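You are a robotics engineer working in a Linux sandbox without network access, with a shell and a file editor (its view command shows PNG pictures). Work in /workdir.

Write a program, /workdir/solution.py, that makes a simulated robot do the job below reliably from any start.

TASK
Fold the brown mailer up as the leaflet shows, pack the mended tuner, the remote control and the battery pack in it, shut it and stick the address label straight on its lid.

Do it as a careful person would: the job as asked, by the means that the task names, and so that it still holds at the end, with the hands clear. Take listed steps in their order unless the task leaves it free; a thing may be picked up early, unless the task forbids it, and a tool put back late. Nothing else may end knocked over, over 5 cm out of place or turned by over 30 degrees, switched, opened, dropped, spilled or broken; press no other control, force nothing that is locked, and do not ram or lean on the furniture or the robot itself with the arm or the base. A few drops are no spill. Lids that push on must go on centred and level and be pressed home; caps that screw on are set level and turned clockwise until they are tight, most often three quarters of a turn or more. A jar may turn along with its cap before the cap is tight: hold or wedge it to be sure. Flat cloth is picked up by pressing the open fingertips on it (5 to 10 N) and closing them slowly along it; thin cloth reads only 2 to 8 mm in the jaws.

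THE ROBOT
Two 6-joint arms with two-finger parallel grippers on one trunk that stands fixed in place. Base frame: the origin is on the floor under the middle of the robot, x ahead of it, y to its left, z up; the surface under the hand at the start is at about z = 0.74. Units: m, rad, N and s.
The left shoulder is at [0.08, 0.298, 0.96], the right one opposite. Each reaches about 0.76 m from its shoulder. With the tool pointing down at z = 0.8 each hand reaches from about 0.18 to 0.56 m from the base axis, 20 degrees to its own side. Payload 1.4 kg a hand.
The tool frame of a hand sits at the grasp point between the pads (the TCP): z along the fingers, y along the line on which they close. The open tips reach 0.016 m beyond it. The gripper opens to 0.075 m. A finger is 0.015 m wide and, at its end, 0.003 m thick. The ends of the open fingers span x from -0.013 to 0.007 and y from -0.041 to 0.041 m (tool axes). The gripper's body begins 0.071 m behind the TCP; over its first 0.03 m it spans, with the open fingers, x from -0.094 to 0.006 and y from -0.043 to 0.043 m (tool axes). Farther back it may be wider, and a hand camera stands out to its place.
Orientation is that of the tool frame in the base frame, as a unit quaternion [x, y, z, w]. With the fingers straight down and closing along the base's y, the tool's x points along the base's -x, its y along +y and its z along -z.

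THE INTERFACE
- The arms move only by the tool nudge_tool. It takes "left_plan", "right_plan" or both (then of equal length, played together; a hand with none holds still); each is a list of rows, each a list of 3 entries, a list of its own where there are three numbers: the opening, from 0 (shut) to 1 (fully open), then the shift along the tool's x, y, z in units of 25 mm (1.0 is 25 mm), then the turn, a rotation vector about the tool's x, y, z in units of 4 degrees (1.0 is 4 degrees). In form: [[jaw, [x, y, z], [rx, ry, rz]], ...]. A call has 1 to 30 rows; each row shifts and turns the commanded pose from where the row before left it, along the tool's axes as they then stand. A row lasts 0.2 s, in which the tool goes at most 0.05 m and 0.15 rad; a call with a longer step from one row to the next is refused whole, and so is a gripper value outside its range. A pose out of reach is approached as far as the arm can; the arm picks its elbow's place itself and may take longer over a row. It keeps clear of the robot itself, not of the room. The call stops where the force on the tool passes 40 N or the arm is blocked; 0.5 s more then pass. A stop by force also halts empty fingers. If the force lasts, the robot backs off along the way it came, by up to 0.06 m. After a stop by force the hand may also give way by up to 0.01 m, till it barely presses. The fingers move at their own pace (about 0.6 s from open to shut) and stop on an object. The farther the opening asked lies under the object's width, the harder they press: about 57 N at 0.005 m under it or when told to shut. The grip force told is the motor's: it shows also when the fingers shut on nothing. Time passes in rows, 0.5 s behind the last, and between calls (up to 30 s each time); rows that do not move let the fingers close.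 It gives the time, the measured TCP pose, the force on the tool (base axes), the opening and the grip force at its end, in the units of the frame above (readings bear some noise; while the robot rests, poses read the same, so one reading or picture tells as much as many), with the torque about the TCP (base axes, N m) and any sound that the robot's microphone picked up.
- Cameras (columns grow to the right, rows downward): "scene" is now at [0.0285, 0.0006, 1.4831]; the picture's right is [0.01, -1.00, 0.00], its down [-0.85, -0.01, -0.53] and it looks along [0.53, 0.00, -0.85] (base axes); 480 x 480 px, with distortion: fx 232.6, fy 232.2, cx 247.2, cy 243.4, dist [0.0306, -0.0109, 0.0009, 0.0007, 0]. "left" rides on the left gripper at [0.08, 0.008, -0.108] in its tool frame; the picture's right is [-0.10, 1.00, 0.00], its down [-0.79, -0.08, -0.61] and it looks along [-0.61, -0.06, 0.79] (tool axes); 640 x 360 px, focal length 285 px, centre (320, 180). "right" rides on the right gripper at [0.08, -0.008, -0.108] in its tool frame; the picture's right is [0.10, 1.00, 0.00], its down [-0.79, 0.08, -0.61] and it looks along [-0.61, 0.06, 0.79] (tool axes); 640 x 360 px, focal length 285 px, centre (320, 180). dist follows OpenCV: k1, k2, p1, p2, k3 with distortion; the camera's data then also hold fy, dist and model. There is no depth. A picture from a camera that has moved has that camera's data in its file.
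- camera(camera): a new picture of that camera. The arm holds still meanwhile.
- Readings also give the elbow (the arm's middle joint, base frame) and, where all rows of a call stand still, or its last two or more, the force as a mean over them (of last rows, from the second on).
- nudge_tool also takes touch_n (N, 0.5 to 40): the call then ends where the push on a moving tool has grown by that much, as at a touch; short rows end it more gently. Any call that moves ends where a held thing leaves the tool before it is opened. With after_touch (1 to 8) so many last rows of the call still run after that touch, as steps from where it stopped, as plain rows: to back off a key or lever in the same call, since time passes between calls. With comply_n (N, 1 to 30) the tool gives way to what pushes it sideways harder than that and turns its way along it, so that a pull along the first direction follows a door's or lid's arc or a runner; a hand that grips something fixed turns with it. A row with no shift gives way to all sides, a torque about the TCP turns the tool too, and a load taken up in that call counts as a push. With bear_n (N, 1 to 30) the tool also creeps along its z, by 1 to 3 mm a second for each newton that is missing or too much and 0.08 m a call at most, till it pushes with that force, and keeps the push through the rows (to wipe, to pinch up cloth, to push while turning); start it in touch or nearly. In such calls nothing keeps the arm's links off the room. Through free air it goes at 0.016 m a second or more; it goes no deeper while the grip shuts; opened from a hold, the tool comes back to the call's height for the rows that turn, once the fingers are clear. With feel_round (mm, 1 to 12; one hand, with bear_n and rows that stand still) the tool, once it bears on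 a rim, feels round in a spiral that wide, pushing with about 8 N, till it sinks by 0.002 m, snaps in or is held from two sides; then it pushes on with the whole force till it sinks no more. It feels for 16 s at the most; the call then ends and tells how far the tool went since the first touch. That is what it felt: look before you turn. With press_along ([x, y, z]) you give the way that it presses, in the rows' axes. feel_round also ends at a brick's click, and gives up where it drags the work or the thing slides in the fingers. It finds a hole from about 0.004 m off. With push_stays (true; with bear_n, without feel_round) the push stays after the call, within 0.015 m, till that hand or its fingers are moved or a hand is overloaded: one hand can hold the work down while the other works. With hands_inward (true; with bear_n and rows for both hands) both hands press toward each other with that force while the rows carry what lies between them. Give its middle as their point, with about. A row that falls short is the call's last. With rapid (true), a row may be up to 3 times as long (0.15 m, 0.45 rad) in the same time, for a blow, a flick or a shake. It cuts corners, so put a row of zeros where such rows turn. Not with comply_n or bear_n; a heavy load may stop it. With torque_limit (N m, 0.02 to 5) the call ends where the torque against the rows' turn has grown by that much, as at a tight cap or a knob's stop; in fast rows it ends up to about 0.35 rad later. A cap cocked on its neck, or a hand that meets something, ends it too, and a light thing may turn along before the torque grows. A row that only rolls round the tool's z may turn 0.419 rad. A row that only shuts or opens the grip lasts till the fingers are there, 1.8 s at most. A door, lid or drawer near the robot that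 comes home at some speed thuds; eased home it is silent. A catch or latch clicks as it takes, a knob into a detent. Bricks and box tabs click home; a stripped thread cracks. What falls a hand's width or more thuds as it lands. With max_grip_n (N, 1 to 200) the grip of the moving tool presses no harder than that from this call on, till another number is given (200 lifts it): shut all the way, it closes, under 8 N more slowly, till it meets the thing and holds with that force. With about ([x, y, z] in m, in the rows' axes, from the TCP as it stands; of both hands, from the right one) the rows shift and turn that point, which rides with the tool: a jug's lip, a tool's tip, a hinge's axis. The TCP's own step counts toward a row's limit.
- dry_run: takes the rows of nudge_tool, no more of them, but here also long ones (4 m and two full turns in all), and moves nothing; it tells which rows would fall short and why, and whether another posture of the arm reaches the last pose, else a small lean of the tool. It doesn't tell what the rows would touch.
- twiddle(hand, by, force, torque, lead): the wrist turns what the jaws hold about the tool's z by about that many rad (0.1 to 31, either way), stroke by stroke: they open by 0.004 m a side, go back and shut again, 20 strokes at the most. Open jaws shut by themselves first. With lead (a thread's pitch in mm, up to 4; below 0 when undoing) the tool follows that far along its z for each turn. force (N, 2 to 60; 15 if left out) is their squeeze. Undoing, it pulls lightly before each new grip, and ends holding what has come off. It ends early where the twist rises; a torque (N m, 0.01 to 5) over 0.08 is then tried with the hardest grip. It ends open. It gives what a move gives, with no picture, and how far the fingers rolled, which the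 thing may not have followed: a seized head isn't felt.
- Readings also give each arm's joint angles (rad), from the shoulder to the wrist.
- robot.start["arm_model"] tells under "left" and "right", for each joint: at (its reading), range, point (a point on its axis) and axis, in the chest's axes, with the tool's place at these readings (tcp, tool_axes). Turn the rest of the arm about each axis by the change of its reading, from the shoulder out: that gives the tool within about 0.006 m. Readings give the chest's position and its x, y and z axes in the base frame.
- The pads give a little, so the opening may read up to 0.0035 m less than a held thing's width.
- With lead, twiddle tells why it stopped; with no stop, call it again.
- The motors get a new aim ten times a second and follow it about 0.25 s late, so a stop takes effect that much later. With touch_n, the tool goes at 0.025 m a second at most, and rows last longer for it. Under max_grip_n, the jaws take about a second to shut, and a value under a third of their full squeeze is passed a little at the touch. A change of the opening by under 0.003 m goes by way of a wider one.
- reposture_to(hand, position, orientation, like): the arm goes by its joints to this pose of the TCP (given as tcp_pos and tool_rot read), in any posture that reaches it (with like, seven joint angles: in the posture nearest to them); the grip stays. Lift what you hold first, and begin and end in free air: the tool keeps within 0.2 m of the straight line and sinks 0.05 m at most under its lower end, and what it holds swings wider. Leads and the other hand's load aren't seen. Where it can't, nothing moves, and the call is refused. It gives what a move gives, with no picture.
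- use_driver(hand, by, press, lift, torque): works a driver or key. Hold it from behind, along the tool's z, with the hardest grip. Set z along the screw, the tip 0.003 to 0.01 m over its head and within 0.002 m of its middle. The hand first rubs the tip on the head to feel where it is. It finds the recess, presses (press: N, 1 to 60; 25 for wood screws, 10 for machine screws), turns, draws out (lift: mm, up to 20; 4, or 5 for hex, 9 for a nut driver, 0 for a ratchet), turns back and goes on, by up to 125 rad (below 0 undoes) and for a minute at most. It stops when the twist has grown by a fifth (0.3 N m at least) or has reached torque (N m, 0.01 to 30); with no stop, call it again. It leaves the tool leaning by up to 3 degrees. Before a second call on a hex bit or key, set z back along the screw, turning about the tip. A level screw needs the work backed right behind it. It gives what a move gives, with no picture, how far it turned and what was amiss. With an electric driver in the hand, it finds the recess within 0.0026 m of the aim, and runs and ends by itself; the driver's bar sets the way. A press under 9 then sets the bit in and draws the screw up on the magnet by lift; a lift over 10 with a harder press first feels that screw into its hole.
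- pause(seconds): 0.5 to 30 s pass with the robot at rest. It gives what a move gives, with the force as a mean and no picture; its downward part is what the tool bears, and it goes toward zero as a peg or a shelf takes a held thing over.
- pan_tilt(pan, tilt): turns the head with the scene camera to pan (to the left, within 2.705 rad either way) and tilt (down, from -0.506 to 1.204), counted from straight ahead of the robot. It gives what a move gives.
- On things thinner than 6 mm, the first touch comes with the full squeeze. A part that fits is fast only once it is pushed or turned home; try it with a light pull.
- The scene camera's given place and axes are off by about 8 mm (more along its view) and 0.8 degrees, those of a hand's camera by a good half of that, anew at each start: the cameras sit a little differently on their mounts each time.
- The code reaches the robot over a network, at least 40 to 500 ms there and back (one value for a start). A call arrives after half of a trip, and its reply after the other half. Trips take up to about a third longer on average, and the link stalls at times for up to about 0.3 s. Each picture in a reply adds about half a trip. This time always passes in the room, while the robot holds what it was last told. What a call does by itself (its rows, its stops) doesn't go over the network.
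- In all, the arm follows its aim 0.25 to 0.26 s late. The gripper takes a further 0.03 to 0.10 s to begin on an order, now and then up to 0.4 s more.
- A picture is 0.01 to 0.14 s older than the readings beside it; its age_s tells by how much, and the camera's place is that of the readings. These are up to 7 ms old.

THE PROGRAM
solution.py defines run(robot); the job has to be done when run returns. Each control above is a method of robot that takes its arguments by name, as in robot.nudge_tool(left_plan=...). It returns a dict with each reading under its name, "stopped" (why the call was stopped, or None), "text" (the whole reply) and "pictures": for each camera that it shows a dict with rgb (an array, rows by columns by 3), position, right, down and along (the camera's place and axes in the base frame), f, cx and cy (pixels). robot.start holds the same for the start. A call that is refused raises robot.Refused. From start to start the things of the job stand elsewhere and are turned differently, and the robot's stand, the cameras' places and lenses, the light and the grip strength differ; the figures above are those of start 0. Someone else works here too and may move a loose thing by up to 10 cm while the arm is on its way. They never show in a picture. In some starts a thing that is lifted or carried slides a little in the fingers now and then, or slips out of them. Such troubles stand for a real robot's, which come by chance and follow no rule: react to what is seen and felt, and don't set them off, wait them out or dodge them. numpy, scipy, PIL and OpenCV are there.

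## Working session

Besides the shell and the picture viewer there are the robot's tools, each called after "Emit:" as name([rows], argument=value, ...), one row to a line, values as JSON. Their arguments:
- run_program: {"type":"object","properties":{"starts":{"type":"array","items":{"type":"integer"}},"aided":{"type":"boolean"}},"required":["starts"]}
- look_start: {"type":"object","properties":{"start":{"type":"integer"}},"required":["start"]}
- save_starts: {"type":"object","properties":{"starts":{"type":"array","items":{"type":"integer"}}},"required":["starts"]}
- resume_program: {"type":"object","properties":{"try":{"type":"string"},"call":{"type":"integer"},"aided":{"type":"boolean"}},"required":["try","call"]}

Start 0 reads:
t: 0.0
left_tcp_pos: [0.2863, 0.2708, 0.9602]
left_tool_rot: [0.004, 1.0, -0.008, 0.002]
left_ft_force: [-0.8, -0.1, 0.3]
left_torque: [-0.03, -0.01, -0.01]
left_gripper_width: 0.075
left_gripper_force: 0.0
left_joint angles: [0.099, -0.002, 0.0, 1.906, 1.232, 1.555, 0.093]
left_elbow: [0.079, 0.2979, 1.224]
right_tcp_pos: [0.2702, -0.0091, 0.9617]
right_tool_rot: [-0.01, 1.0, 0.001, 0.001]
right_ft_force: [0.4, -0.4, 0.5]
right_torque: [0.05, 0.01, -0.02]
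right_gripper_width: 0.075
right_gripper_force: 0.1
right_joint angles: [0.853, 0.447, 0.0, 1.349, 1.344, 1.571, 0.834]
right_elbow: [0.1479, -0.1991, 1.198]
chest position: [0.0, -0.0001, 0.9601]
chest axes: [[1.0, 0.0004, 0.0], [-0.0004, 1.0, 0.0], [0.0, 0.0, 1.0]]
head pan, tilt: [0.007, 1.012]
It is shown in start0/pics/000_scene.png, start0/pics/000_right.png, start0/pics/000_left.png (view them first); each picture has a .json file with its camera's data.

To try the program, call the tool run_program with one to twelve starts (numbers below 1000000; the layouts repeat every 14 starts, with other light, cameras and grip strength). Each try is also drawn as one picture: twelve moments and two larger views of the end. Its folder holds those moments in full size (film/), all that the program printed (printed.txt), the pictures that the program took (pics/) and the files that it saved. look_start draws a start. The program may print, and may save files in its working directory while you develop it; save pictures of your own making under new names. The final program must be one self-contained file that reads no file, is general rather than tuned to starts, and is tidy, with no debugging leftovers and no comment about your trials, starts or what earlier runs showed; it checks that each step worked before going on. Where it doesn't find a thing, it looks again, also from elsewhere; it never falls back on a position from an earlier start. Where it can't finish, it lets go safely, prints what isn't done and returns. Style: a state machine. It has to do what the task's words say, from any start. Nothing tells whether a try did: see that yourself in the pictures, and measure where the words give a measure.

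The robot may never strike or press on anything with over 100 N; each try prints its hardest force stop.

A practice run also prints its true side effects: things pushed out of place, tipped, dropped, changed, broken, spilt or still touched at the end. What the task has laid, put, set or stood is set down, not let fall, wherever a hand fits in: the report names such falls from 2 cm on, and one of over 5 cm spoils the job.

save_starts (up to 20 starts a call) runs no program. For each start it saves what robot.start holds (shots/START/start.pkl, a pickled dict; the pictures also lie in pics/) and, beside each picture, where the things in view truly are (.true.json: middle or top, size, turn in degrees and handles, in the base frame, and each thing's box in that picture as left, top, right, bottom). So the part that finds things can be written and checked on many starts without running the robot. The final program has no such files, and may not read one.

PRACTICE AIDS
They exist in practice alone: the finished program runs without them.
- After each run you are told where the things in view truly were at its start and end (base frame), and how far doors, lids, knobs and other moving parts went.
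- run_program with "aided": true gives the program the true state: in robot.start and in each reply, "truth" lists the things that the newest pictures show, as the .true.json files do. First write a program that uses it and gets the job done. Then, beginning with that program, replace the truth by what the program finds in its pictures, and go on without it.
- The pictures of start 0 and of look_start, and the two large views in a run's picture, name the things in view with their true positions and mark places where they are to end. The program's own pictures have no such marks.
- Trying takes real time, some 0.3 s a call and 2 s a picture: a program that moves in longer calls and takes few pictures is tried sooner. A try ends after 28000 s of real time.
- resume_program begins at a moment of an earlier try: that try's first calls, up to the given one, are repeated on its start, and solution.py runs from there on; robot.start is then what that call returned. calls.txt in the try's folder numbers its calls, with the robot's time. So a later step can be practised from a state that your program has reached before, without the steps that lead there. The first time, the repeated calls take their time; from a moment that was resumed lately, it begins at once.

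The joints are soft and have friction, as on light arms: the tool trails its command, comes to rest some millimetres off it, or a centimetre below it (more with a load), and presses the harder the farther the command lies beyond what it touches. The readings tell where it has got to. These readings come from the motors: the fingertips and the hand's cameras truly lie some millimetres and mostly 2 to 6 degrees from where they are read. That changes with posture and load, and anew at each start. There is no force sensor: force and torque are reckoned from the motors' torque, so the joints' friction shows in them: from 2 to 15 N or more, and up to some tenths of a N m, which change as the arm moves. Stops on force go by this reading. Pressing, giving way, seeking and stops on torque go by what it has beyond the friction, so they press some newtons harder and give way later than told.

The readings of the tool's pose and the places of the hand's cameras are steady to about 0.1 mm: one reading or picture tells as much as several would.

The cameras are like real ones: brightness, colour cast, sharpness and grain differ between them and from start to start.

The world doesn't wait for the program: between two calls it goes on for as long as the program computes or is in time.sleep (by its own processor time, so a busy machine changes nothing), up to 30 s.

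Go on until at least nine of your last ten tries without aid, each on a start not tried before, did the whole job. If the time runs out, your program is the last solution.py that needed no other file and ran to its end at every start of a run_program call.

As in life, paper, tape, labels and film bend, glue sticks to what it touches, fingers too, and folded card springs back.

```bash
cd /workdir; ls -laR . | head -50; cat start0/pics/*.json; nproc; free -g; python3 -V
```

```text
.:
total 16
drwxr-xr-x  4 agent agent 4096 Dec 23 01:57 .
drwxr-xr-x 22 root  root  4096 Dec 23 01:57 ..
drwxr-xr-x  2 agent agent 4096 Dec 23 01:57 pics
drwxr-xr-x  3 agent agent 4096 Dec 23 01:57 start0

./pics:
total 8
drwxr-xr-x 2 agent agent 4096 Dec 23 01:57 .
drwxr-xr-x 4 agent agent 4096 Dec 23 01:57 ..

./start0:
total 12
drwxr-xr-x 3 agent agent 4096 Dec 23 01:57 .
drwxr-xr-x 4 agent agent 4096 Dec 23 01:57 ..
drwxr-xr-x 2 agent agent 4096 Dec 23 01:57 pics

./start0/pics:
total 964
drwxr-xr-x 2 agent agent   4096 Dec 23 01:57 .
drwxr-xr-x 3 agent agent   4096 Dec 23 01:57 ..
-rw-r--r-- 1 agent agent    200 Jan  1  1970 000_left.json
-rw-r--r-- 1 agent agent 297980 Jan  1  1970 000_left.png
-rw-r--r-- 1 agent agent    197 Jan  1  1970 000_right.json
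-rw-r--r-- 1 agent agent 293783 Jan  1  1970 000_right.png
-rw-r--r-- 1 agent agent    271 Jan  1  1970 000_scene.json
-rw-r--r-- 1 agent agent 368908 Jan  1  1970 000_scene.png
{"position": [0.2056, 0.2809, 1.0682], "right": [0.1063, 0.9942, -0.0166], "down": [0.7841, -0.0735, 0.6163], "along": [0.6116, -0.0786, -0.7873], "f": 285.3, "cx": 320.0, "cy": 180.0, "age_s": 0.108}{"position": [0.1907, -0.019, 1.0684], "right": [-0.115, 0.9934, 0.0015], "down": [0.7843, 0.0899, 0.6138], "along": [0.6096, 0.0718, -0.7895], "f": 285.3, "cx": 320.0, "cy": 180.0, "age_s": 0.126}{"position": [0.0285, 0.0006, 1.4831], "right": [0.007, -1.0, 0.0], "down": [-0.8476, -0.006, -0.5306], "along": [0.5306, 0.0037, -0.8476], "f": 232.6, "cx": 247.2, "cy": 243.4, "fy": 232.2, "dist": [0.0306, -0.0109, 0.0009, 0.0007, 0], "model": "radial", "age_s": 0.131}2
               total        used        free      shared  buff/cache   available
Mem:               3           0           3           0           0           3
Swap:              0           0           0
Python 3.13.15
```

View /workdir/start0/pics/000_scene.png

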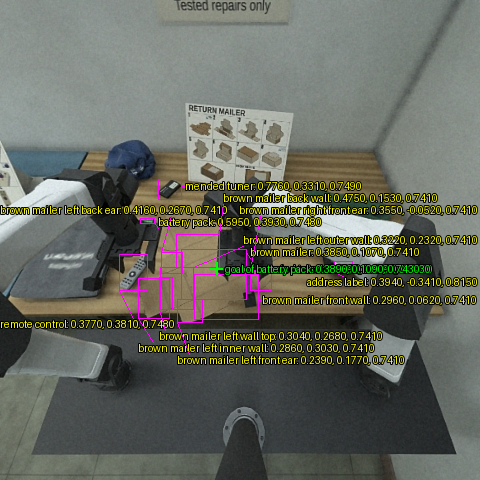

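View /workdir/start0/pics/000_right.png

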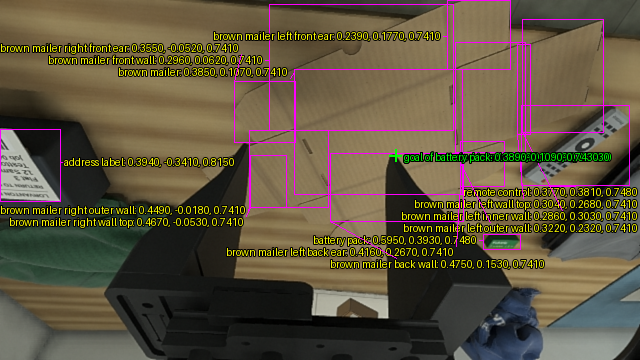

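View /workdir/start0/pics/000_left.png

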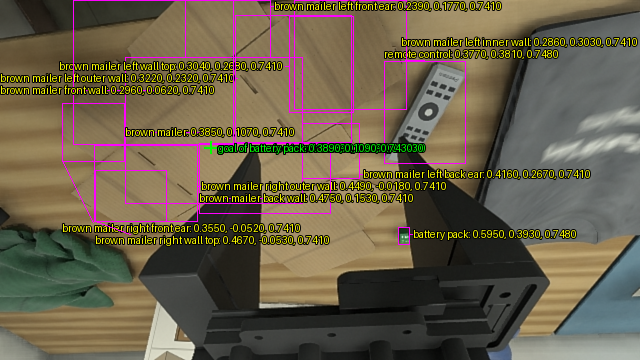

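Emit:
save_starts(starts=[0,1,2,3,4,5,6,7,8,9,10,11,12,13])

```text
shots/0: start.pkl, pics/000_scene.true.json, pics/000_right.true.json, pics/000_left.true.json
shots/1: start.pkl, pics/000_scene.true.json, pics/000_right.true.json, pics/000_left.true.json
shots/2: start.pkl, pics/000_scene.true.json, pics/000_right.true.json, pics/000_left.true.json
shots/3: start.pkl, pics/000_scene.true.json, pics/000_right.true.json, pics/000_left.true.json
shots/4: start.pkl, pics/000_scene.true.json, pics/000_right.true.json, pics/000_left.true.json
shots/5: start.pkl, pics/000_scene.true.json, pics/000_right.true.json, pics/000_left.true.json
shots/6: start.pkl, pics/000_scene.true.json, pics/000_right.true.json, pics/000_left.true.json
shots/7: start.pkl, pics/000_scene.true.json, pics/000_right.true.json, pics/000_left.true.json
shots/8: start.pkl, pics/000_scene.true.json, pics/000_right.true.json, pics/000_left.true.json
shots/9: start.pkl, pics/000_scene.true.json, pics/000_right.true.json, pics/000_left.true.json
shots/10: start.pkl, pics/000_scene.true.json, pics/000_right.true.json, pics/000_left.true.json
shots/11: start.pkl, pics/000_scene.true.json, pics/000_right.true.json, pics/000_left.true.json
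shots/12: start.pkl, pics/000_scene.true.json, pics/000_right.true.json, pics/000_left.true.json
shots/13: start.pkl, pics/000_scene.true.json, pics/000_right.true.json, pics/000_left.true.json
```

```bash
cd /workdir; ls -R shots | head -40; cat shots/0/pics/*scene*.true.json; pip list 2>/dev/null
```

```text
shots:
0
1
10
11
12
13
2
3
4
5
6
7
8
9

shots/0:
pics
start.pkl

shots/0/pics:
000_left.json
000_left.png
000_left.true.json
000_right.json
000_right.png
000_right.true.json
000_scene.json
000_scene.png
000_scene.true.json

shots/1:
pics
start.pkl

shots/1/pics:
000_left.json
000_left.png
000_left.true.json
000_right.json
{"time_s": 0.0, "things": [{"name": "brown mailer", "centre": [0.385, 0.107, 0.741], "size": [0.206, 0.128, 0.003], "yaw": -63.0, "tilt": 0, "foot_top_z": [0.74, 0.743], "box": [181, 249, 246, 299]}, {"name": "mended tuner", "centre": [0.776, 0.331, 0.749], "size": [0.099, 0.054, 0.018], "yaw": -32.0, "tilt": 0, "foot_top_z": [0.74, 0.758], "box": [158, 179, 181, 199]}, {"name": "brown mailer inside", "top": [0.389, 0.109, 0.743], "size": [0.162, 0.101], "yaw": -63.0}, {"name": "remote control", "centre": [0.377, 0.381, 0.748], "size": [0.04, 0.132, 0.016], "yaw": -113.0, "tilt": 0, "foot_top_z": [0.74, 0.756], "box": [119, 254, 147, 290]}, {"name": "battery pack", "centre": [0.595, 0.393, 0.748], "size": [0.054, 0.026, 0.016], "yaw": 91.0, "tilt": 0, "foot_top_z": [0.74, 0.756], "box": [140, 218, 154, 223]}, {"name": "address label", "centre": [0.394, -0.341, 0.815], "size": [0.1, 0.1, 0.0], "yaw": -92.0, "tilt": 0, "foot_top_z": [0.814, 0.816], "box": [334, 261, 352, 272]}, {"name": "brown mailer left wall top", "centre": [0.304, 0.268, 0.741], "moves": "turns", "axis": [0.89, 0.45, 0.0], "pivot": [0.306, 0.265, 0.741], "now": 0.0, "shut_open":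 [90.0, 0.0], "box": [159, 277, 172, 309]}, {"name": "brown mailer left inner wall", "centre": [0.286, 0.303, 0.741], "handles": [[0.274, 0.328, 0.741]], "moves": "turns", "axis": [0.89, 0.45, 0.0], "pivot": [0.303, 0.271, 0.741], "now": 0.0, "shut_open": [90.0, 0.0], "box": [138, 278, 169, 318]}, {"name": "brown mailer left outer wall", "centre": [0.322, 0.232, 0.741], "moves": "turns", "axis": [0.89, 0.45, 0.0], "pivot": [0.339, 0.199, 0.741], "now": 0.0, "shut_open": [90.0, 0.0], "box": [160, 267, 193, 309]}, {"name": "brown mailer front wall", "centre": [0.296, 0.062, 0.741], "moves": "turns", "axis": [-0.45, 0.89, 0.0], "pivot": [0.328, 0.078, 0.741], "now": 0.0, "shut_open": [90.0, 0.0], "box": [194, 274, 258, 319]}, {"name": "brown mailer left front ear", "centre": [0.239, 0.177, 0.741], "handles": [[0.232, 0.2, 0.741]], "moves": "turns", "axis": [0.89, 0.45, 0.0], "pivot": [0.25, 0.151, 0.741], "now": -0.0, "shut_open": [90.0, 0.0], "box": [177, 299, 202, 322]}, {"name": "brown mailer right front ear", "centre": [0.355, -0.052, 0.741], "handles": [[0.369, -0.071, 0.741]], "moves": "turns", "axis": [-0.89, -0.45, 0.0], "pivot": [0.34, -0.028, 0.741], "now": -0.0, "shut_open": [90.0, 0.0], "box": [250, 270, 271, 290]}, {"name": "brown mailer left back ear", "centre": [0.416, 0.267, 0.741], "handles": [[0.402, 0.286, 0.741]], "moves": "turns", "axis": [0.89, 0.45, 0.0], "pivot": [0.431, 0.242, 0.741], "now": 0.0, "shut_open": [90.0, 0.0], "box": [161, 252, 182, 273]}, {"name": "brown mailer right outer wall", "centre": [0.449, -0.018, 0.741], "moves": "turns", "axis": [-0.89, -0.45, 0.0], "pivot": [0.432, 0.015, 0.741], "now": -0.0, "shut_open": [90.0, 0.0]}, {"name": "brown mailer right wall top", "centre": [0.467, -0.053, 0.741], "moves": "turns", "axis": [-0.89,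 -0.45, 0.0], "pivot": [0.465, -0.05, 0.741], "now": 0.0, "shut_open": [90.0, 0.0]}, {"name": "brown mailer back wall", "centre": [0.475, 0.153, 0.741], "moves": "turns", "axis": [0.45, -0.89, 0.0], "pivot": [0.442, 0.136, 0.741], "now": -0.0, "shut_open": [90.0, 0.0], "box": [176, 234, 219, 267]}]}
```

```bash
cd /workdir; mkdir -p v; python3 -c "
from PIL import Image
im=Image.new('RGB',(480*4,300*4))
for s in range(14):
    a=Image.open(f'shots/{s}/pics/000_scene.png').crop((0,70,480,370))
    im.paste(a,(s%4*480,s//4*300))
im.save('v/all.png')
Image.open('shots/0/pics/000_scene.png').crop((100,80,400,340)).resize((1500,1300),Image.LANCZOS).save('v/a.png')
"
```

```text
(no output)
```

View /workdir/v/all.png

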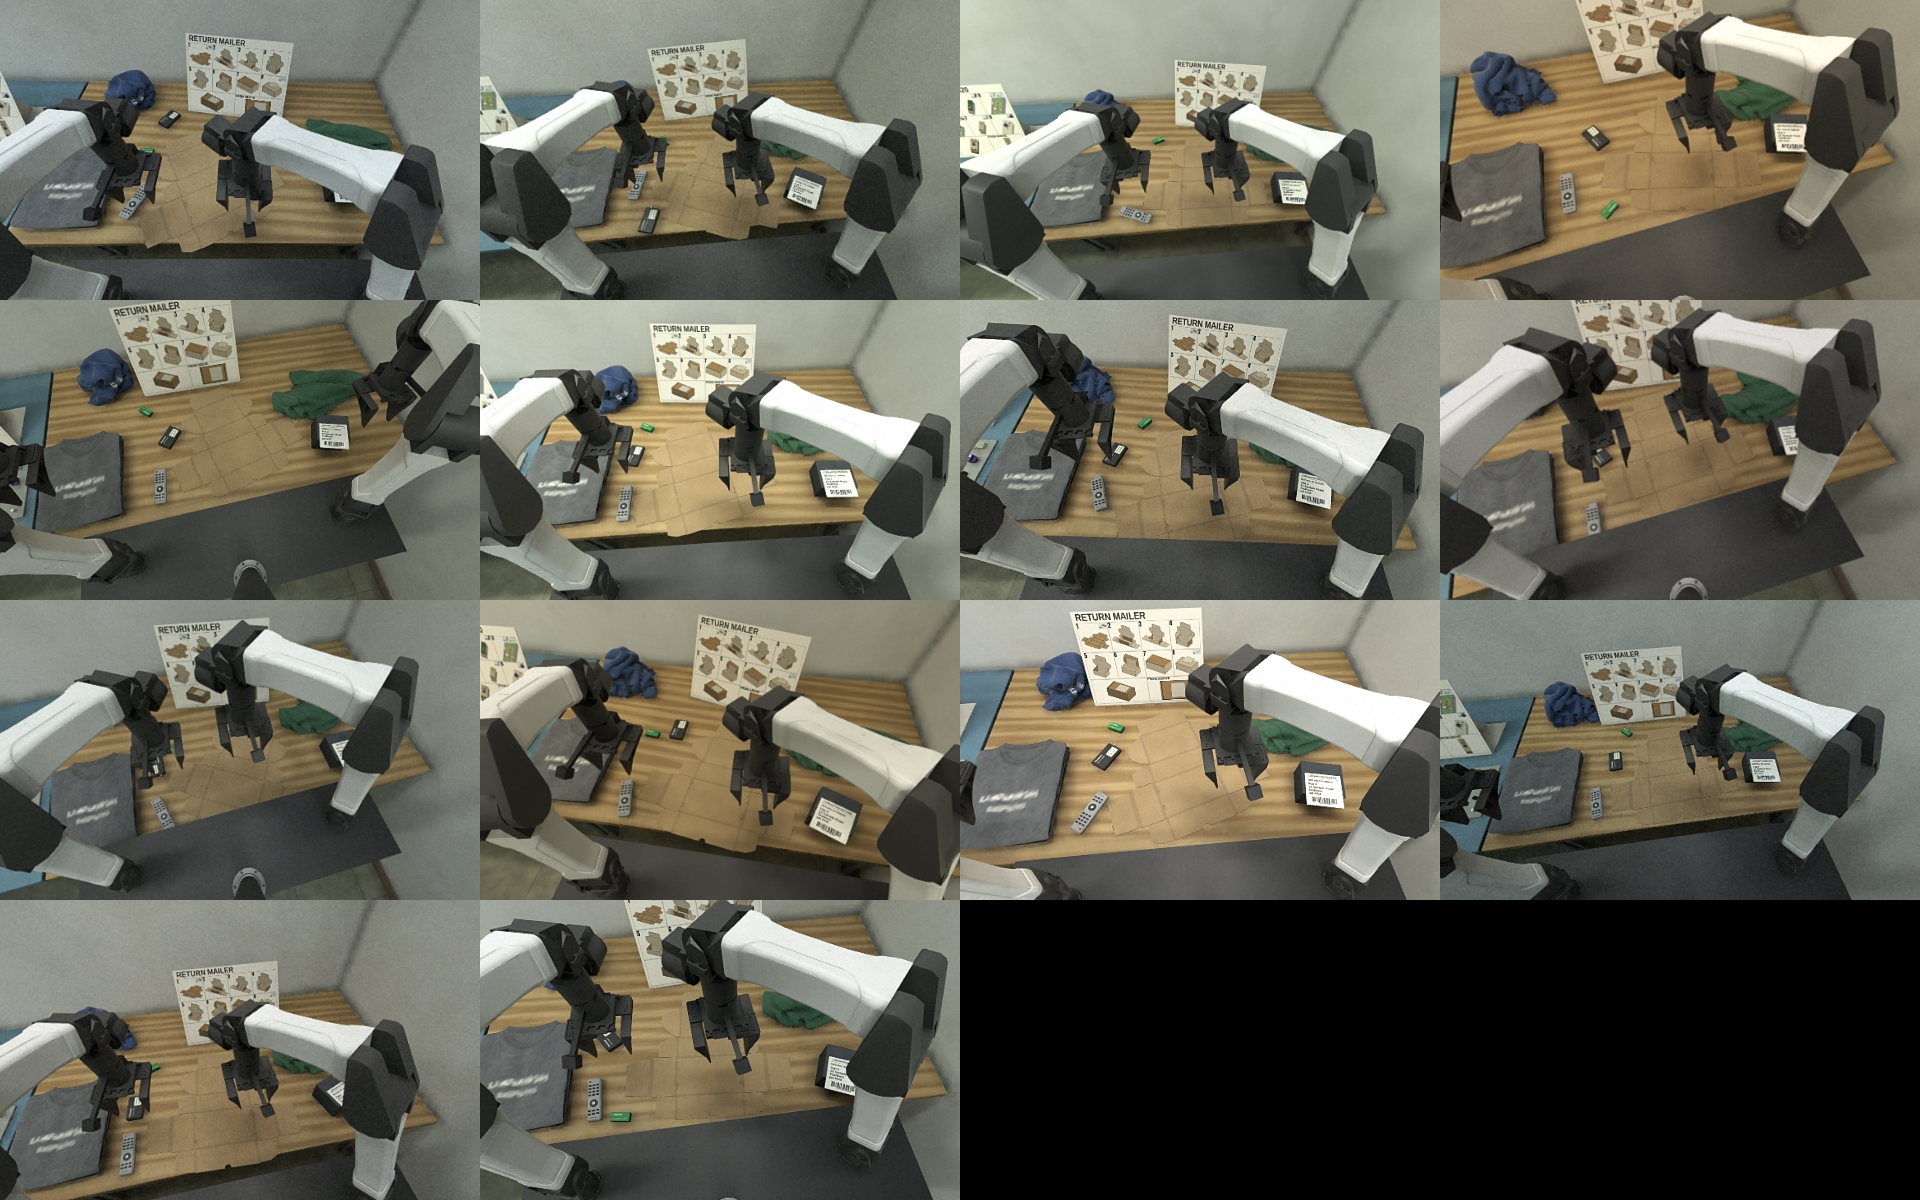

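View /workdir/v/a.png

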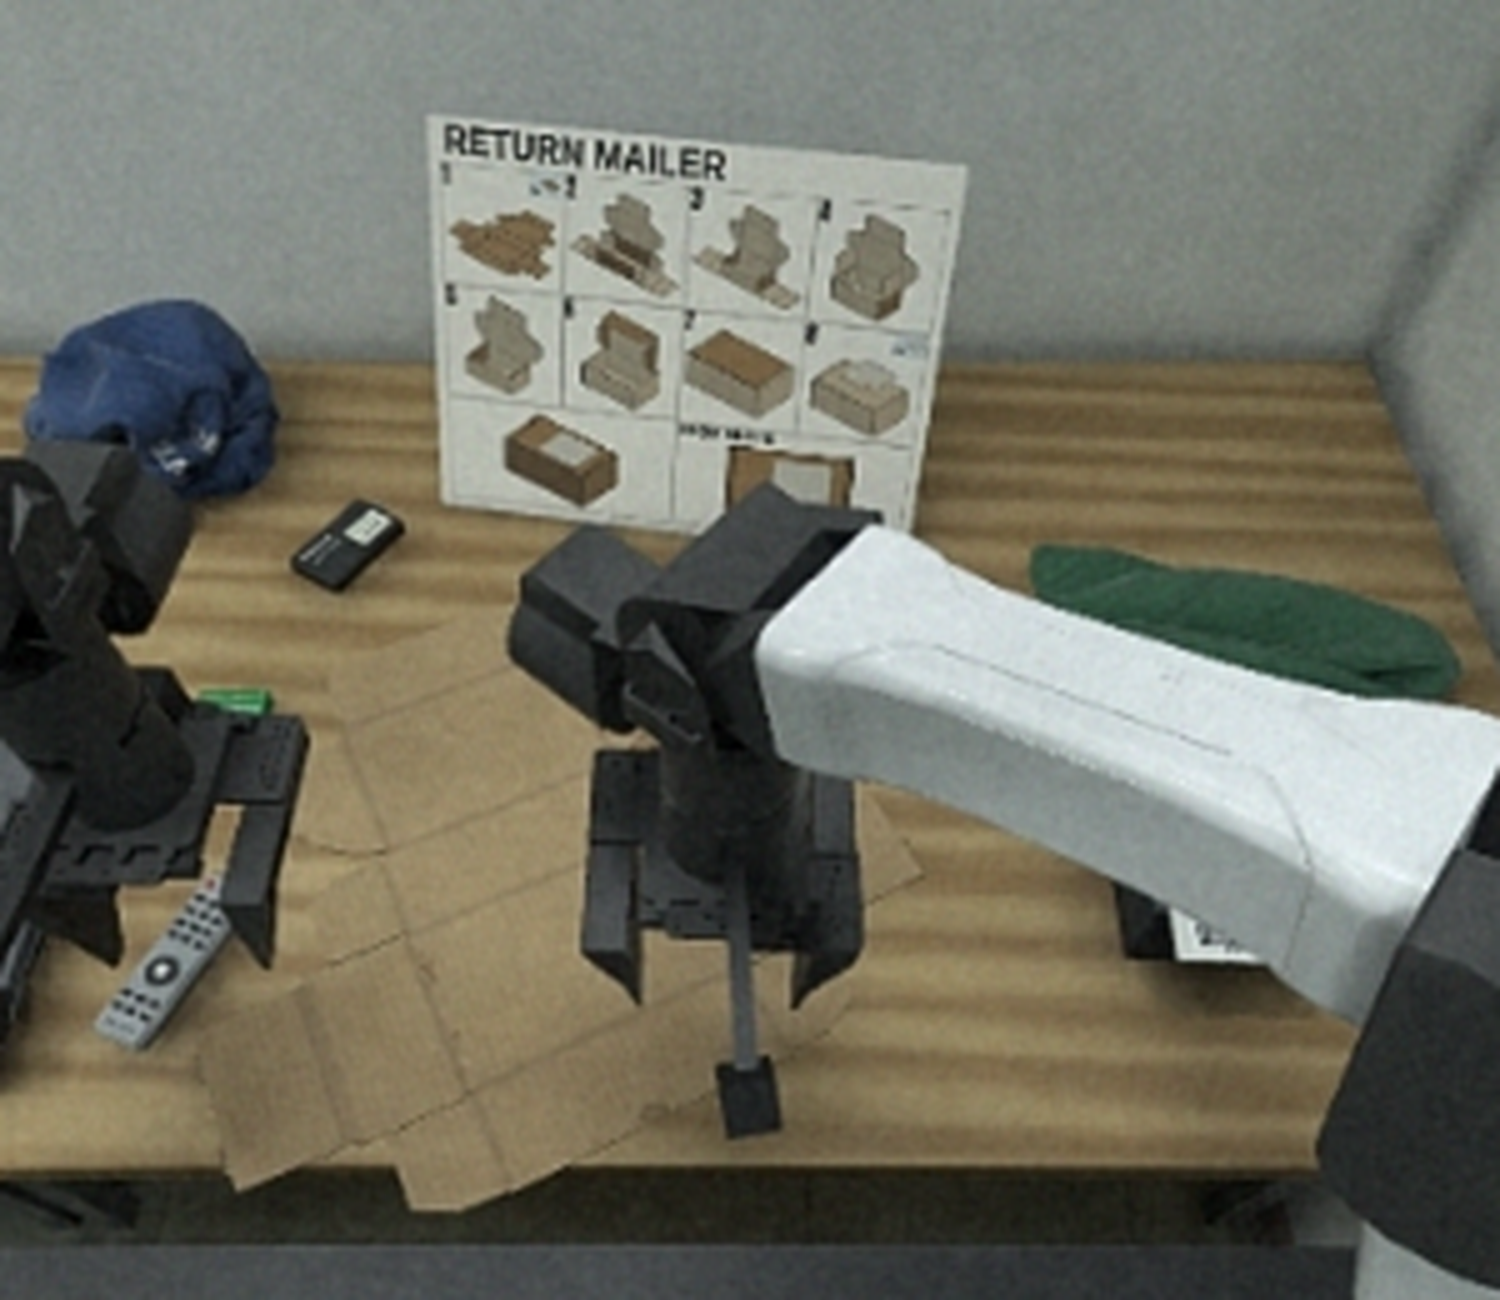

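```bash
cd /workdir; cat > solution.py <<'EOF'
import numpy as np, json, pickle
from scipy.spatial.transform import Rotation as Rot
DOWN=Rot.from_quat([0,1,0,0])
def ori(yaw=0,pitch=0):
    return Rot.from_euler('z',yaw,degrees=True)*Rot.from_euler('y',-pitch,degrees=True)*DOWN
def run(robot):
    r=robot.start
    cmd={h:(np.array(r[h+'_tcp_pos']),Rot.from_quat(r[h+'_tool_rot'])) for h in('left','right')}
    T={}
    def note(r):
        for t in r.get('truth',[]) or []:
            T[t['name']]=t
    def go(h,p,R,jaw=1):
        p=np.array(p,float);p0,R0=cmd[h]
        rv=(R0.inv()*R).as_rotvec()
        n=int(max(np.linalg.norm(p-p0)/0.04,np.linalg.norm(rv)/0.13))+1
        rows=[];Rc=R0
        for i in range(n):
            rows.append([jaw,list(Rc.inv().apply((p-p0)/n)/0.025),list(np.degrees(rv/n)/4)])
            Rc=Rc*Rot.from_rotvec(rv/n)
        r=robot.nudge_tool(**{h+'_plan':rows})
        cmd[h]=(p,R)
        print(h,p,'err',np.round(np.array(r[h+'_tcp_pos'])-p,4),np.round(np.degrees((Rot.from_quat(r[h+'_tool_rot'])*R.inv()).as_rotvec()),1),r[h+'_ft_force'],r['stopped'],list(r['pictures']),r['t'], 'truth' in r)
        note(r)
        return r
    r=go('left',[0.25,0.45,1.0],ori(0))
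    print(r['text'])
    go('right',[0.25,-0.45,1.0],ori(0))
    r=robot.camera(camera='scene');note(r);print(r['text'], list(r))
    go('left',[0.45,0.2,1.0],ori(-10,30))
    go('left',[0.66,0.12,0.92],ori(-10,35))
    note(robot.camera(camera='left'))
    go('left',[0.70,0.16,0.98],ori(-10,45))
    note(robot.camera(camera='left'))
    go('left',[0.70,0.0,0.98],ori(-10,45))
    note(robot.camera(camera='left'))
    go('left',[0.70,0.0,0.88],ori(-10,45))
    note(robot.camera(camera='left'))
    go('left',[0.70,0.16,0.88],ori(-10,45))
    note(robot.camera(camera='left'))
    go('left',[0.5,0.2,0.92],ori(27,0))
    note(robot.camera(camera='left'))
    go('left',[0.3,0.1,0.92],ori(27,0))
    note(robot.camera(camera='left'))
    go('left',[0.25,0.45,1.0],ori(0))
    go('right',[0.3,-0.34,0.9],ori(0,10))
    note(robot.camera(camera='right'))
    go('right',[0.33,-0.2,0.83],ori(-80,40))
    note(robot.camera(camera='right'))
    print(robot.dry_run(right_plan=[[1,[0,0,-1],[0,0,0]],[1,[0,0,30],[0,0,0]]]))
    for t in T.values(): print(t)
EOF
```

```text
(no output)
```

Emit:
run_program(starts=[0], aided=true)

```text
start 0: the program ran to its end; ended at 26 s after 24 calls; force stops 0; side effects: none; picture: runs/002_start0/film.png
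truly, at the start (base frame, m): brown mailer middle [0.385, 0.107, 0.741], turned -63.0 degrees; mended tuner middle [0.776, 0.331, 0.749], turned -32.0 degrees; brown mailer inside top [0.389, 0.109, 0.743], turned -63.0 degrees; remote control middle [0.377, 0.381, 0.748], turned -113.0 degrees; battery pack middle [0.595, 0.393, 0.748], turned 91.0 degrees; address label middle [0.394, -0.341, 0.815], turned -92.0 degrees; brown mailer left wall top middle [0.304, 0.268, 0.741], turned to 0.0 degrees (shut 90.0, open 0.0); brown mailer left inner wall middle [0.286, 0.303, 0.741], turned to 0.0 degrees (shut 90.0, open 0.0); brown mailer left outer wall middle [0.322, 0.232, 0.741], turned to 0.0 degrees (shut 90.0, open 0.0); brown mailer front wall middle [0.296, 0.062, 0.741], turned to 0.0 degrees (shut 90.0, open 0.0); brown mailer left front ear middle [0.239, 0.177, 0.741], turned to -0.0 degrees (shut 90.0, open 0.0); brown mailer right front ear middle [0.355, -0.052, 0.741], turned to -0.0 degrees (shut 90.0, open 0.0); brown mailer left back ear middle [0.416, 0.267, 0.741], turned to 0.0 degrees (shut 90.0, open 0.0); brown mailer right outer wall middle [0.449, -0.018, 0.741], turned to -0.0 degrees (shut 90.0, open 0.0); brown mailer right wall top middle [0.467, -0.053, 0.741], turned to 0.0 degrees (shut 90.0, open 0.0); brown mailer back wall middle [0.475, 0.153, 0.741], turned to -0.0 degrees (shut 90.0, open 0.0)
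truly, at the end (base frame, m): brown mailer middle [0.385, 0.107, 0.741], turned -63.0 degrees; mended tuner middle [0.776, 0.331, 0.749], turned -32.0 degrees; brown mailer inside top [0.389, 0.109, 0.743], turned -63.0 degrees; remote control middle [0.377, 0.381, 0.748], turned -113.0 degrees; battery pack middle [0.595, 0.393, 0.748], turned 91.0 degrees; address label middle [0.394, -0.341, 0.815], turned -92.0 degrees; brown mailer right front ear middle [0.355, -0.052, 0.741], turned to -0.0 degrees (shut 90.0, open 0.0); label feeder middle [0.427, -0.342, 0.777], turned -92.0 degrees; brown mailer right inner wall middle [0.484, -0.088, 0.741], turned to 0.0 degrees (shut 90.0, open 0.0); brown mailer right wall top middle [0.467, -0.053, 0.741], turned to 0.0 degrees (shut 90.0, open 0.0); brown mailer right outer wall middle [0.449, -0.018, 0.741], turned to -0.0 degrees (shut 90.0, open 0.0); brown mailer front wall middle [0.296, 0.062, 0.741], turned to 0.0 degrees (shut 90.0, open 0.0); brown mailer right back ear middle [0.532, 0.037, 0.741], turned to 0.0 degrees (shut 90.0, open 0.0); green t-shirt middle [0.628, -0.356, 0.763], its own corners (two of the hem, then the upper outer ends) [[0.696, -0.296, 0.746], [0.612, -0.377, 0.742], [0.585, -0.191, 0.741], [0.75, -0.264, 0.742]], the middle of its top edge [0.644, -0.22, 0.748], 21% lying open; folded grey t-shirt middle [0.458, 0.611, 0.769], turned -89.0 degrees; folded grey t-shirt middle [0.475, 0.616, 0.749], turned -91.0 degrees
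truly, parts that move: brown mailer left wall top turns from 90 (shut) to 0 (open) degrees: 0 at the start, 0 to 0 on the way, 0 at the end; brown mailer left inner wall turns from 90 (shut) to 0 (open) degrees: 0 at the start, 0 to 0 on the way, 0 at the end; brown mailer left outer wall turns from 90 (shut) to 0 (open) degrees: 0 at the start, 0 to 0 on the way, 0 at the end; brown mailer front wall turns from 90 (shut) to 0 (open) degrees: 0 at the start, 0 to 0 on the way, 0 at the end; brown mailer left front ear turns from 90 (shut) to 0 (open) degrees: -0 at the start, -0 to -0 on the way, -0 at the end; brown mailer right front ear turns from 90 (shut) to 0 (open) degrees: -0 at the start, -0 to -0 on the way, -0 at the end; brown mailer left back ear turns from 90 (shut) to 0 (open) degrees: 0 at the start, 0 to 0 on the way, 0 at the end; brown mailer right outer wall turns from 90 (shut) to 0 (open) degrees: -0 at the start, -0 to -0 on the way, -0 at the end
 [-0.89, -0.45, 0.0], 'pivot': [0.468, -0.056, 0.741], 'now': 0.0, 'shut_open': [90.0, 0.0]}
{'name': 'brown mailer back wall', 'centre': [0.475, 0.153, 0.741], 'moves': 'turns', 'axis': [0.45, -0.89, 0.0], 'pivot': [0.442, 0.136, 0.741], 'now': -0.0, 'shut_open': [90.0, 0.0]}
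{'name': 'label feeder', 'centre': [0.427, -0.342, 0.777], 'size': [0.12, 0.118, 0.075], 'yaw': -92.0, 'tilt': 0, 'foot_top_z': [0.74, 0.815]}
{'name': 'folded grey t-shirt', 'centre': [0.475, 0.616, 0.749], 'size': [0.286, 0.372, 0.02], 'yaw': -91.0, 'tilt': 0, 'foot_top_z': [0.736, 0.762]}
{'name': 'brown mailer left back ear', 'centre': [0.416, 0.267, 0.741], 'handles': [[0.402, 0.286, 0.741]], 'moves': 'turns', 'axis': [0.89, 0.45, 0.0], 'pivot': [0.431, 0.242, 0.741], 'now': 0.0, 'shut_open': [90.0, 0.0]}
{'name': 'brown mailer left lid wing', 'centre': [0.51, 0.304, 0.741], 'handles': [[0.508, 0.335, 0.741]], 'moves': 'turns', 'axis': [0.89, 0.45, 0.0], 'pivot': [0.52, 0.279, 0.741], 'now': 0.0, 'shut_open': [90.0, 0.0]}
{'name': 'brown mailer lid', 'centre': [0.563, 0.197, 0.741], 'moves': 'turns', 'axis': [0.45, -0.89, 0.0], 'pivot': [0.508, 0.169, 0.741], 'now': -0.0, 'shut_open': [90.0, 0.0]}
{'name': 'brown mailer right back ear', 'centre': [0.532, 0.037, 0.741], 'handles': [[0.539, 0.015, 0.741]], 'moves': 'turns', 'axis': [-0.89, -0.45, 0.0], 'pivot': [0.521, 0.064, 0.741], 'now': 0.0, 'shut_open': [90.0, 0.0]}
{'name': 'brown mailer right lid wing', 'centre': [0.618, 0.091, 0.741], 'handles': [[0.642, 0.071, 0.741]], 'moves': 'turns', 'axis': [-0.89, -0.45, 0.0], 'pivot': [0.603, 0.114, 0.741], 'now': 0.0, 'shut_open': [90.0, 0.0]}
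{'name': 'brown mailer tuck flap', 'centre': [0.648, 0.24, 0.741], 'handles': [[0.671, 0.252, 0.741]], 'moves': 'turns', 'axis': [0.45, -0.89, 0.0], 'pivot': [0.619, 0.225, 0.741], 'now': -0.0, 'shut_open': [90.0, 0.0]}
{'name': 'mailer leaflet', 'centre': [0.891, 0.035, 0.873], 'size': [0.42, 0.193, 0.265], 'yaw': -99.0, 'tilt': 0, 'foot_top_z': [0.74, 1.005]}
{'name': 'white button', 'centre': [0.387, 0.839, 0.755], 'size': [0.011, 0.011, 0.014], 'yaw': -90.0, 'tilt': 0, 'foot_top_z': [0.748, 0.762]}
{'name': 'green t-shirt', 'centre': [0.628, -0.356, 0.763], 'corners': [[0.591, -0.549, 0.769], [0.647, -0.579, 0.762], [0.776, -0.27, 0.742], [0.592, -0.144, 0.749]], 'top_z': 0.806, 'own_corners': [[0.696, -0.296, 0.746], [0.612, -0.377, 0.742], [0.585, -0.191, 0.741], [0.75, -0.264, 0.742]], 'lies_open': 0.21, 'neck': [0.644, -0.22, 0.748]}
```

```bash
cd /workdir; ls runs/002_start0 runs/002_start0/pics runs/002_start0/film; grep -v "^{'name" runs/002_start0/printed.txt | cut -c1-700; cat runs/002_start0/calls.txt | head -8
```

```text
runs/002_start0:
calls.txt
film
film.png
pics
printed.txt
solution.py

runs/002_start0/film:
00_0s.png
01_0s.png
02_5s.png
03_5s.png
04_10s.png
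05_10s.png
06_16s.png
07_16s.png
08_22s.png
09_22s.png
10_26s.png
11_26s.png

runs/002_start0/pics:
000_left.json
000_left.png
000_right.json
000_right.png
000_scene.json
000_scene.png
003_scene.json
003_scene.png
006_left.json
006_left.png
009_left.json
009_left.png
011_left.json
011_left.png
013_left.json
013_left.png
015_left.json
015_left.png
018_left.json
018_left.png
020_left.json
020_left.png
024_right.json
024_right.png
026_right.json
026_right.png
left [0.25 0.45 1.  ] err [ 0.0012 -0.0046 -0.0019] [ 0.2 -0.8  2.1] [-1.4, -1.7, -1.8] None [] 1.6 True
t: 1.6
left_tcp_pos: [0.2512, 0.4454, 0.9981]
left_tool_rot: [-0.018, 1.0, 0.002, 0.007]
left_ft_force: [-1.4, -1.7, -1.8]
left_torque: [-0.06, -0.08, 0.06]
left_gripper_width: 0.075
left_gripper_force: 0.1
left_joint angles: [-0.56, 0.009, 0.0, 1.742, 1.377, 1.567, -0.524]
left_elbow: [0.0789, 0.3121, 1.2241]
right_tcp_pos: [0.27, -0.0091, 0.9618]
right_tool_rot: [-0.01, 1.0, 0.001, 0.001]
right_ft_force: [-1.5, 0.4, 0.9]
right_torque: [-0.04, 0.01, -0.01]
right_gripper_width: 0.075
right_gripper_force: 0.0
right_joint angles: [0.855, 0.447, 0.0, 1.349, 1.344, 1.571, 0.834]
right_elbow: [0.1479, -0.1991, 1.198]
left joints allow a turn about the tool's z of: [1.396, -2.793]
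chest position: [0.0, -0.0001, 0.9601]
chest axes: [[1.0, 0.0, 0.0], [0.0, 1.0, 0.0], [0.0, 0.0, 1.0]]
head pan, tilt: [0.007, 1.012]
right [ 0.25 -0.45  1.  ] err [-0.0007  0.0005 -0.0009] [-1.1 -0.2 -2.2] [-2.2, 0.7, -2.8] None [] 4.6 True
taken ['stopped', 'text', 'taken', 'truth', 'pictures']
left [0.45 0.2  1.  ] err [-0.0113  0.0014 -0.0031] [-0.   2.1 -1.6] [-3.3, 1.0, -1.5] None [] 7.0 True
left [0.66 0.12 0.92] err [-0.024   0.0096  0.0165] [-0.6 -0.6 -0.8] [-2.6, 2.1, -0.2] None [] 8.9 True
left [0.7  0.16 0.98] err [-0.0605 -0.0216 -0.0366] [1.1 8.4 0.1] [-0.5, -0.3, -0.3] None [] 10.0 True
left [0.7  0.   0.98] err [-0.0601  0.1347 -0.0335] [ 0.9  7.9 -0.2] [-0.9, 0.7, -0.1] None [] 10.9 True
left [0.7  0.   0.88] err [-0.0818  0.1391 -0.0566] [ 2.1 11.8 -0.3] [7.1, -2.4, -1.7] None [] 12.3 True
left [0.7  0.16 0.88] err [-0.0716  0.1358 -0.0463] [1.3 9.3 2.1] [5.4, 0.3, -1.1] None [] 13.9 True
left [0.5  0.2  0.92] err [-0.0636  0.1299 -0.0213] [-0.1  8.1 -1.4] [1.4, 0.1, -2.1] None [] 16.4 True
left [0.3  0.1  0.92] err [-0.0577  0.1371  0.0162] [ 1.5  6.6 -1.7] [1.5, 0.1, 1.1] None [] 18.2 True
left [0.25 0.45 1.  ] err [-0.0457  0.1058  0.0174] [1.5 5.5 3.1] [-3.3, -3.3, -2.0] None [] 20.9 True
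right [ 0.3  -0.34  0.9 ] err [-0.0073 -0.002   0.0012] [-0.3  2.9  1.7] [3.1, -0.4, 1.6] None [] 22.3 True
right [ 0.33 -0.2   0.83] err [-0.0039 -0.0007 -0.0008] [2.1 1.5 2.8] [-2.2, -2.1, 1.7] None [] 25.4 True
{'stopped': None, 'text': 'right hand would fall short: row 1, 2 (row 1: joint 6 at its end (1 is at the shoulder); short by 0.018 m and 0.0 rad; no clear posture reaches the last pose from here)', 'right hand would fall short': 'row 1, 2 (row 1: joint 6 at its end (1 is at the shoulder); short by 0.018 m and 0.0 rad; no clear posture reaches the last pose from here)', 'truth': [{'name': 'brown mailer', 'centre': [0.385, 0.107, 0.741], 'size': [0.206, 0.128, 0.003], 'yaw': -63.0, 'tilt': 0, 'foot_top_z': [0.74, 0.743]}, {'name': 'mended tuner', 'centre': [0.776, 0.331, 0.749], 'size': [0.099, 0.054, 0.018], 'yaw': -32.0, 'tilt': 0, 'foot_top_z': [0.74, 0.758]}, {'name': 'brown mailer inside'
1 1.6 s nudge_tool
2 4.6 s nudge_tool
3 4.6 s camera
4 7.0 s nudge_tool
5 8.9 s nudge_tool
6 8.9 s camera
7 10.0 s nudge_tool
8 10.1 s camera
```

```bash
cd /workdir; cat > mont.py <<'EOF'
import sys
from PIL import Image, ImageDraw
# usage: mont.py out cols scale files...
out,cols,sc=sys.argv[1],int(sys.argv[2]),float(sys.argv[3]); fs=sys.argv[4:]
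ims=[]
for f in fs:
    a=Image.open(f).convert('RGB')
    if ('_left' in f or '_right' in f) and 'pics' in f: a=a.rotate(180)
    a=a.resize((int(a.width*sc),int(a.height*sc)),Image.LANCZOS)
    ImageDraw.Draw(a).text((3,3),f.split('/')[-1],fill=(255,255,0))
    ims.append(a)
w=max(a.width for a in ims);h=max(a.height for a in ims)
im=Image.new('RGB',(w*cols,h*((len(ims)+cols-1)//cols)))
for i,a in enumerate(ims): im.paste(a,(i%cols*w,i//cols*h))
im.save(out)
EOF
cd runs/002_start0/pics; python3 /workdir/mont.py /workdir/v/a.png 2 1.5 006_left.png 009_left.png 018_left.png 020_left.png 024_right.png 026_right.png
```

```text
(no output)
```

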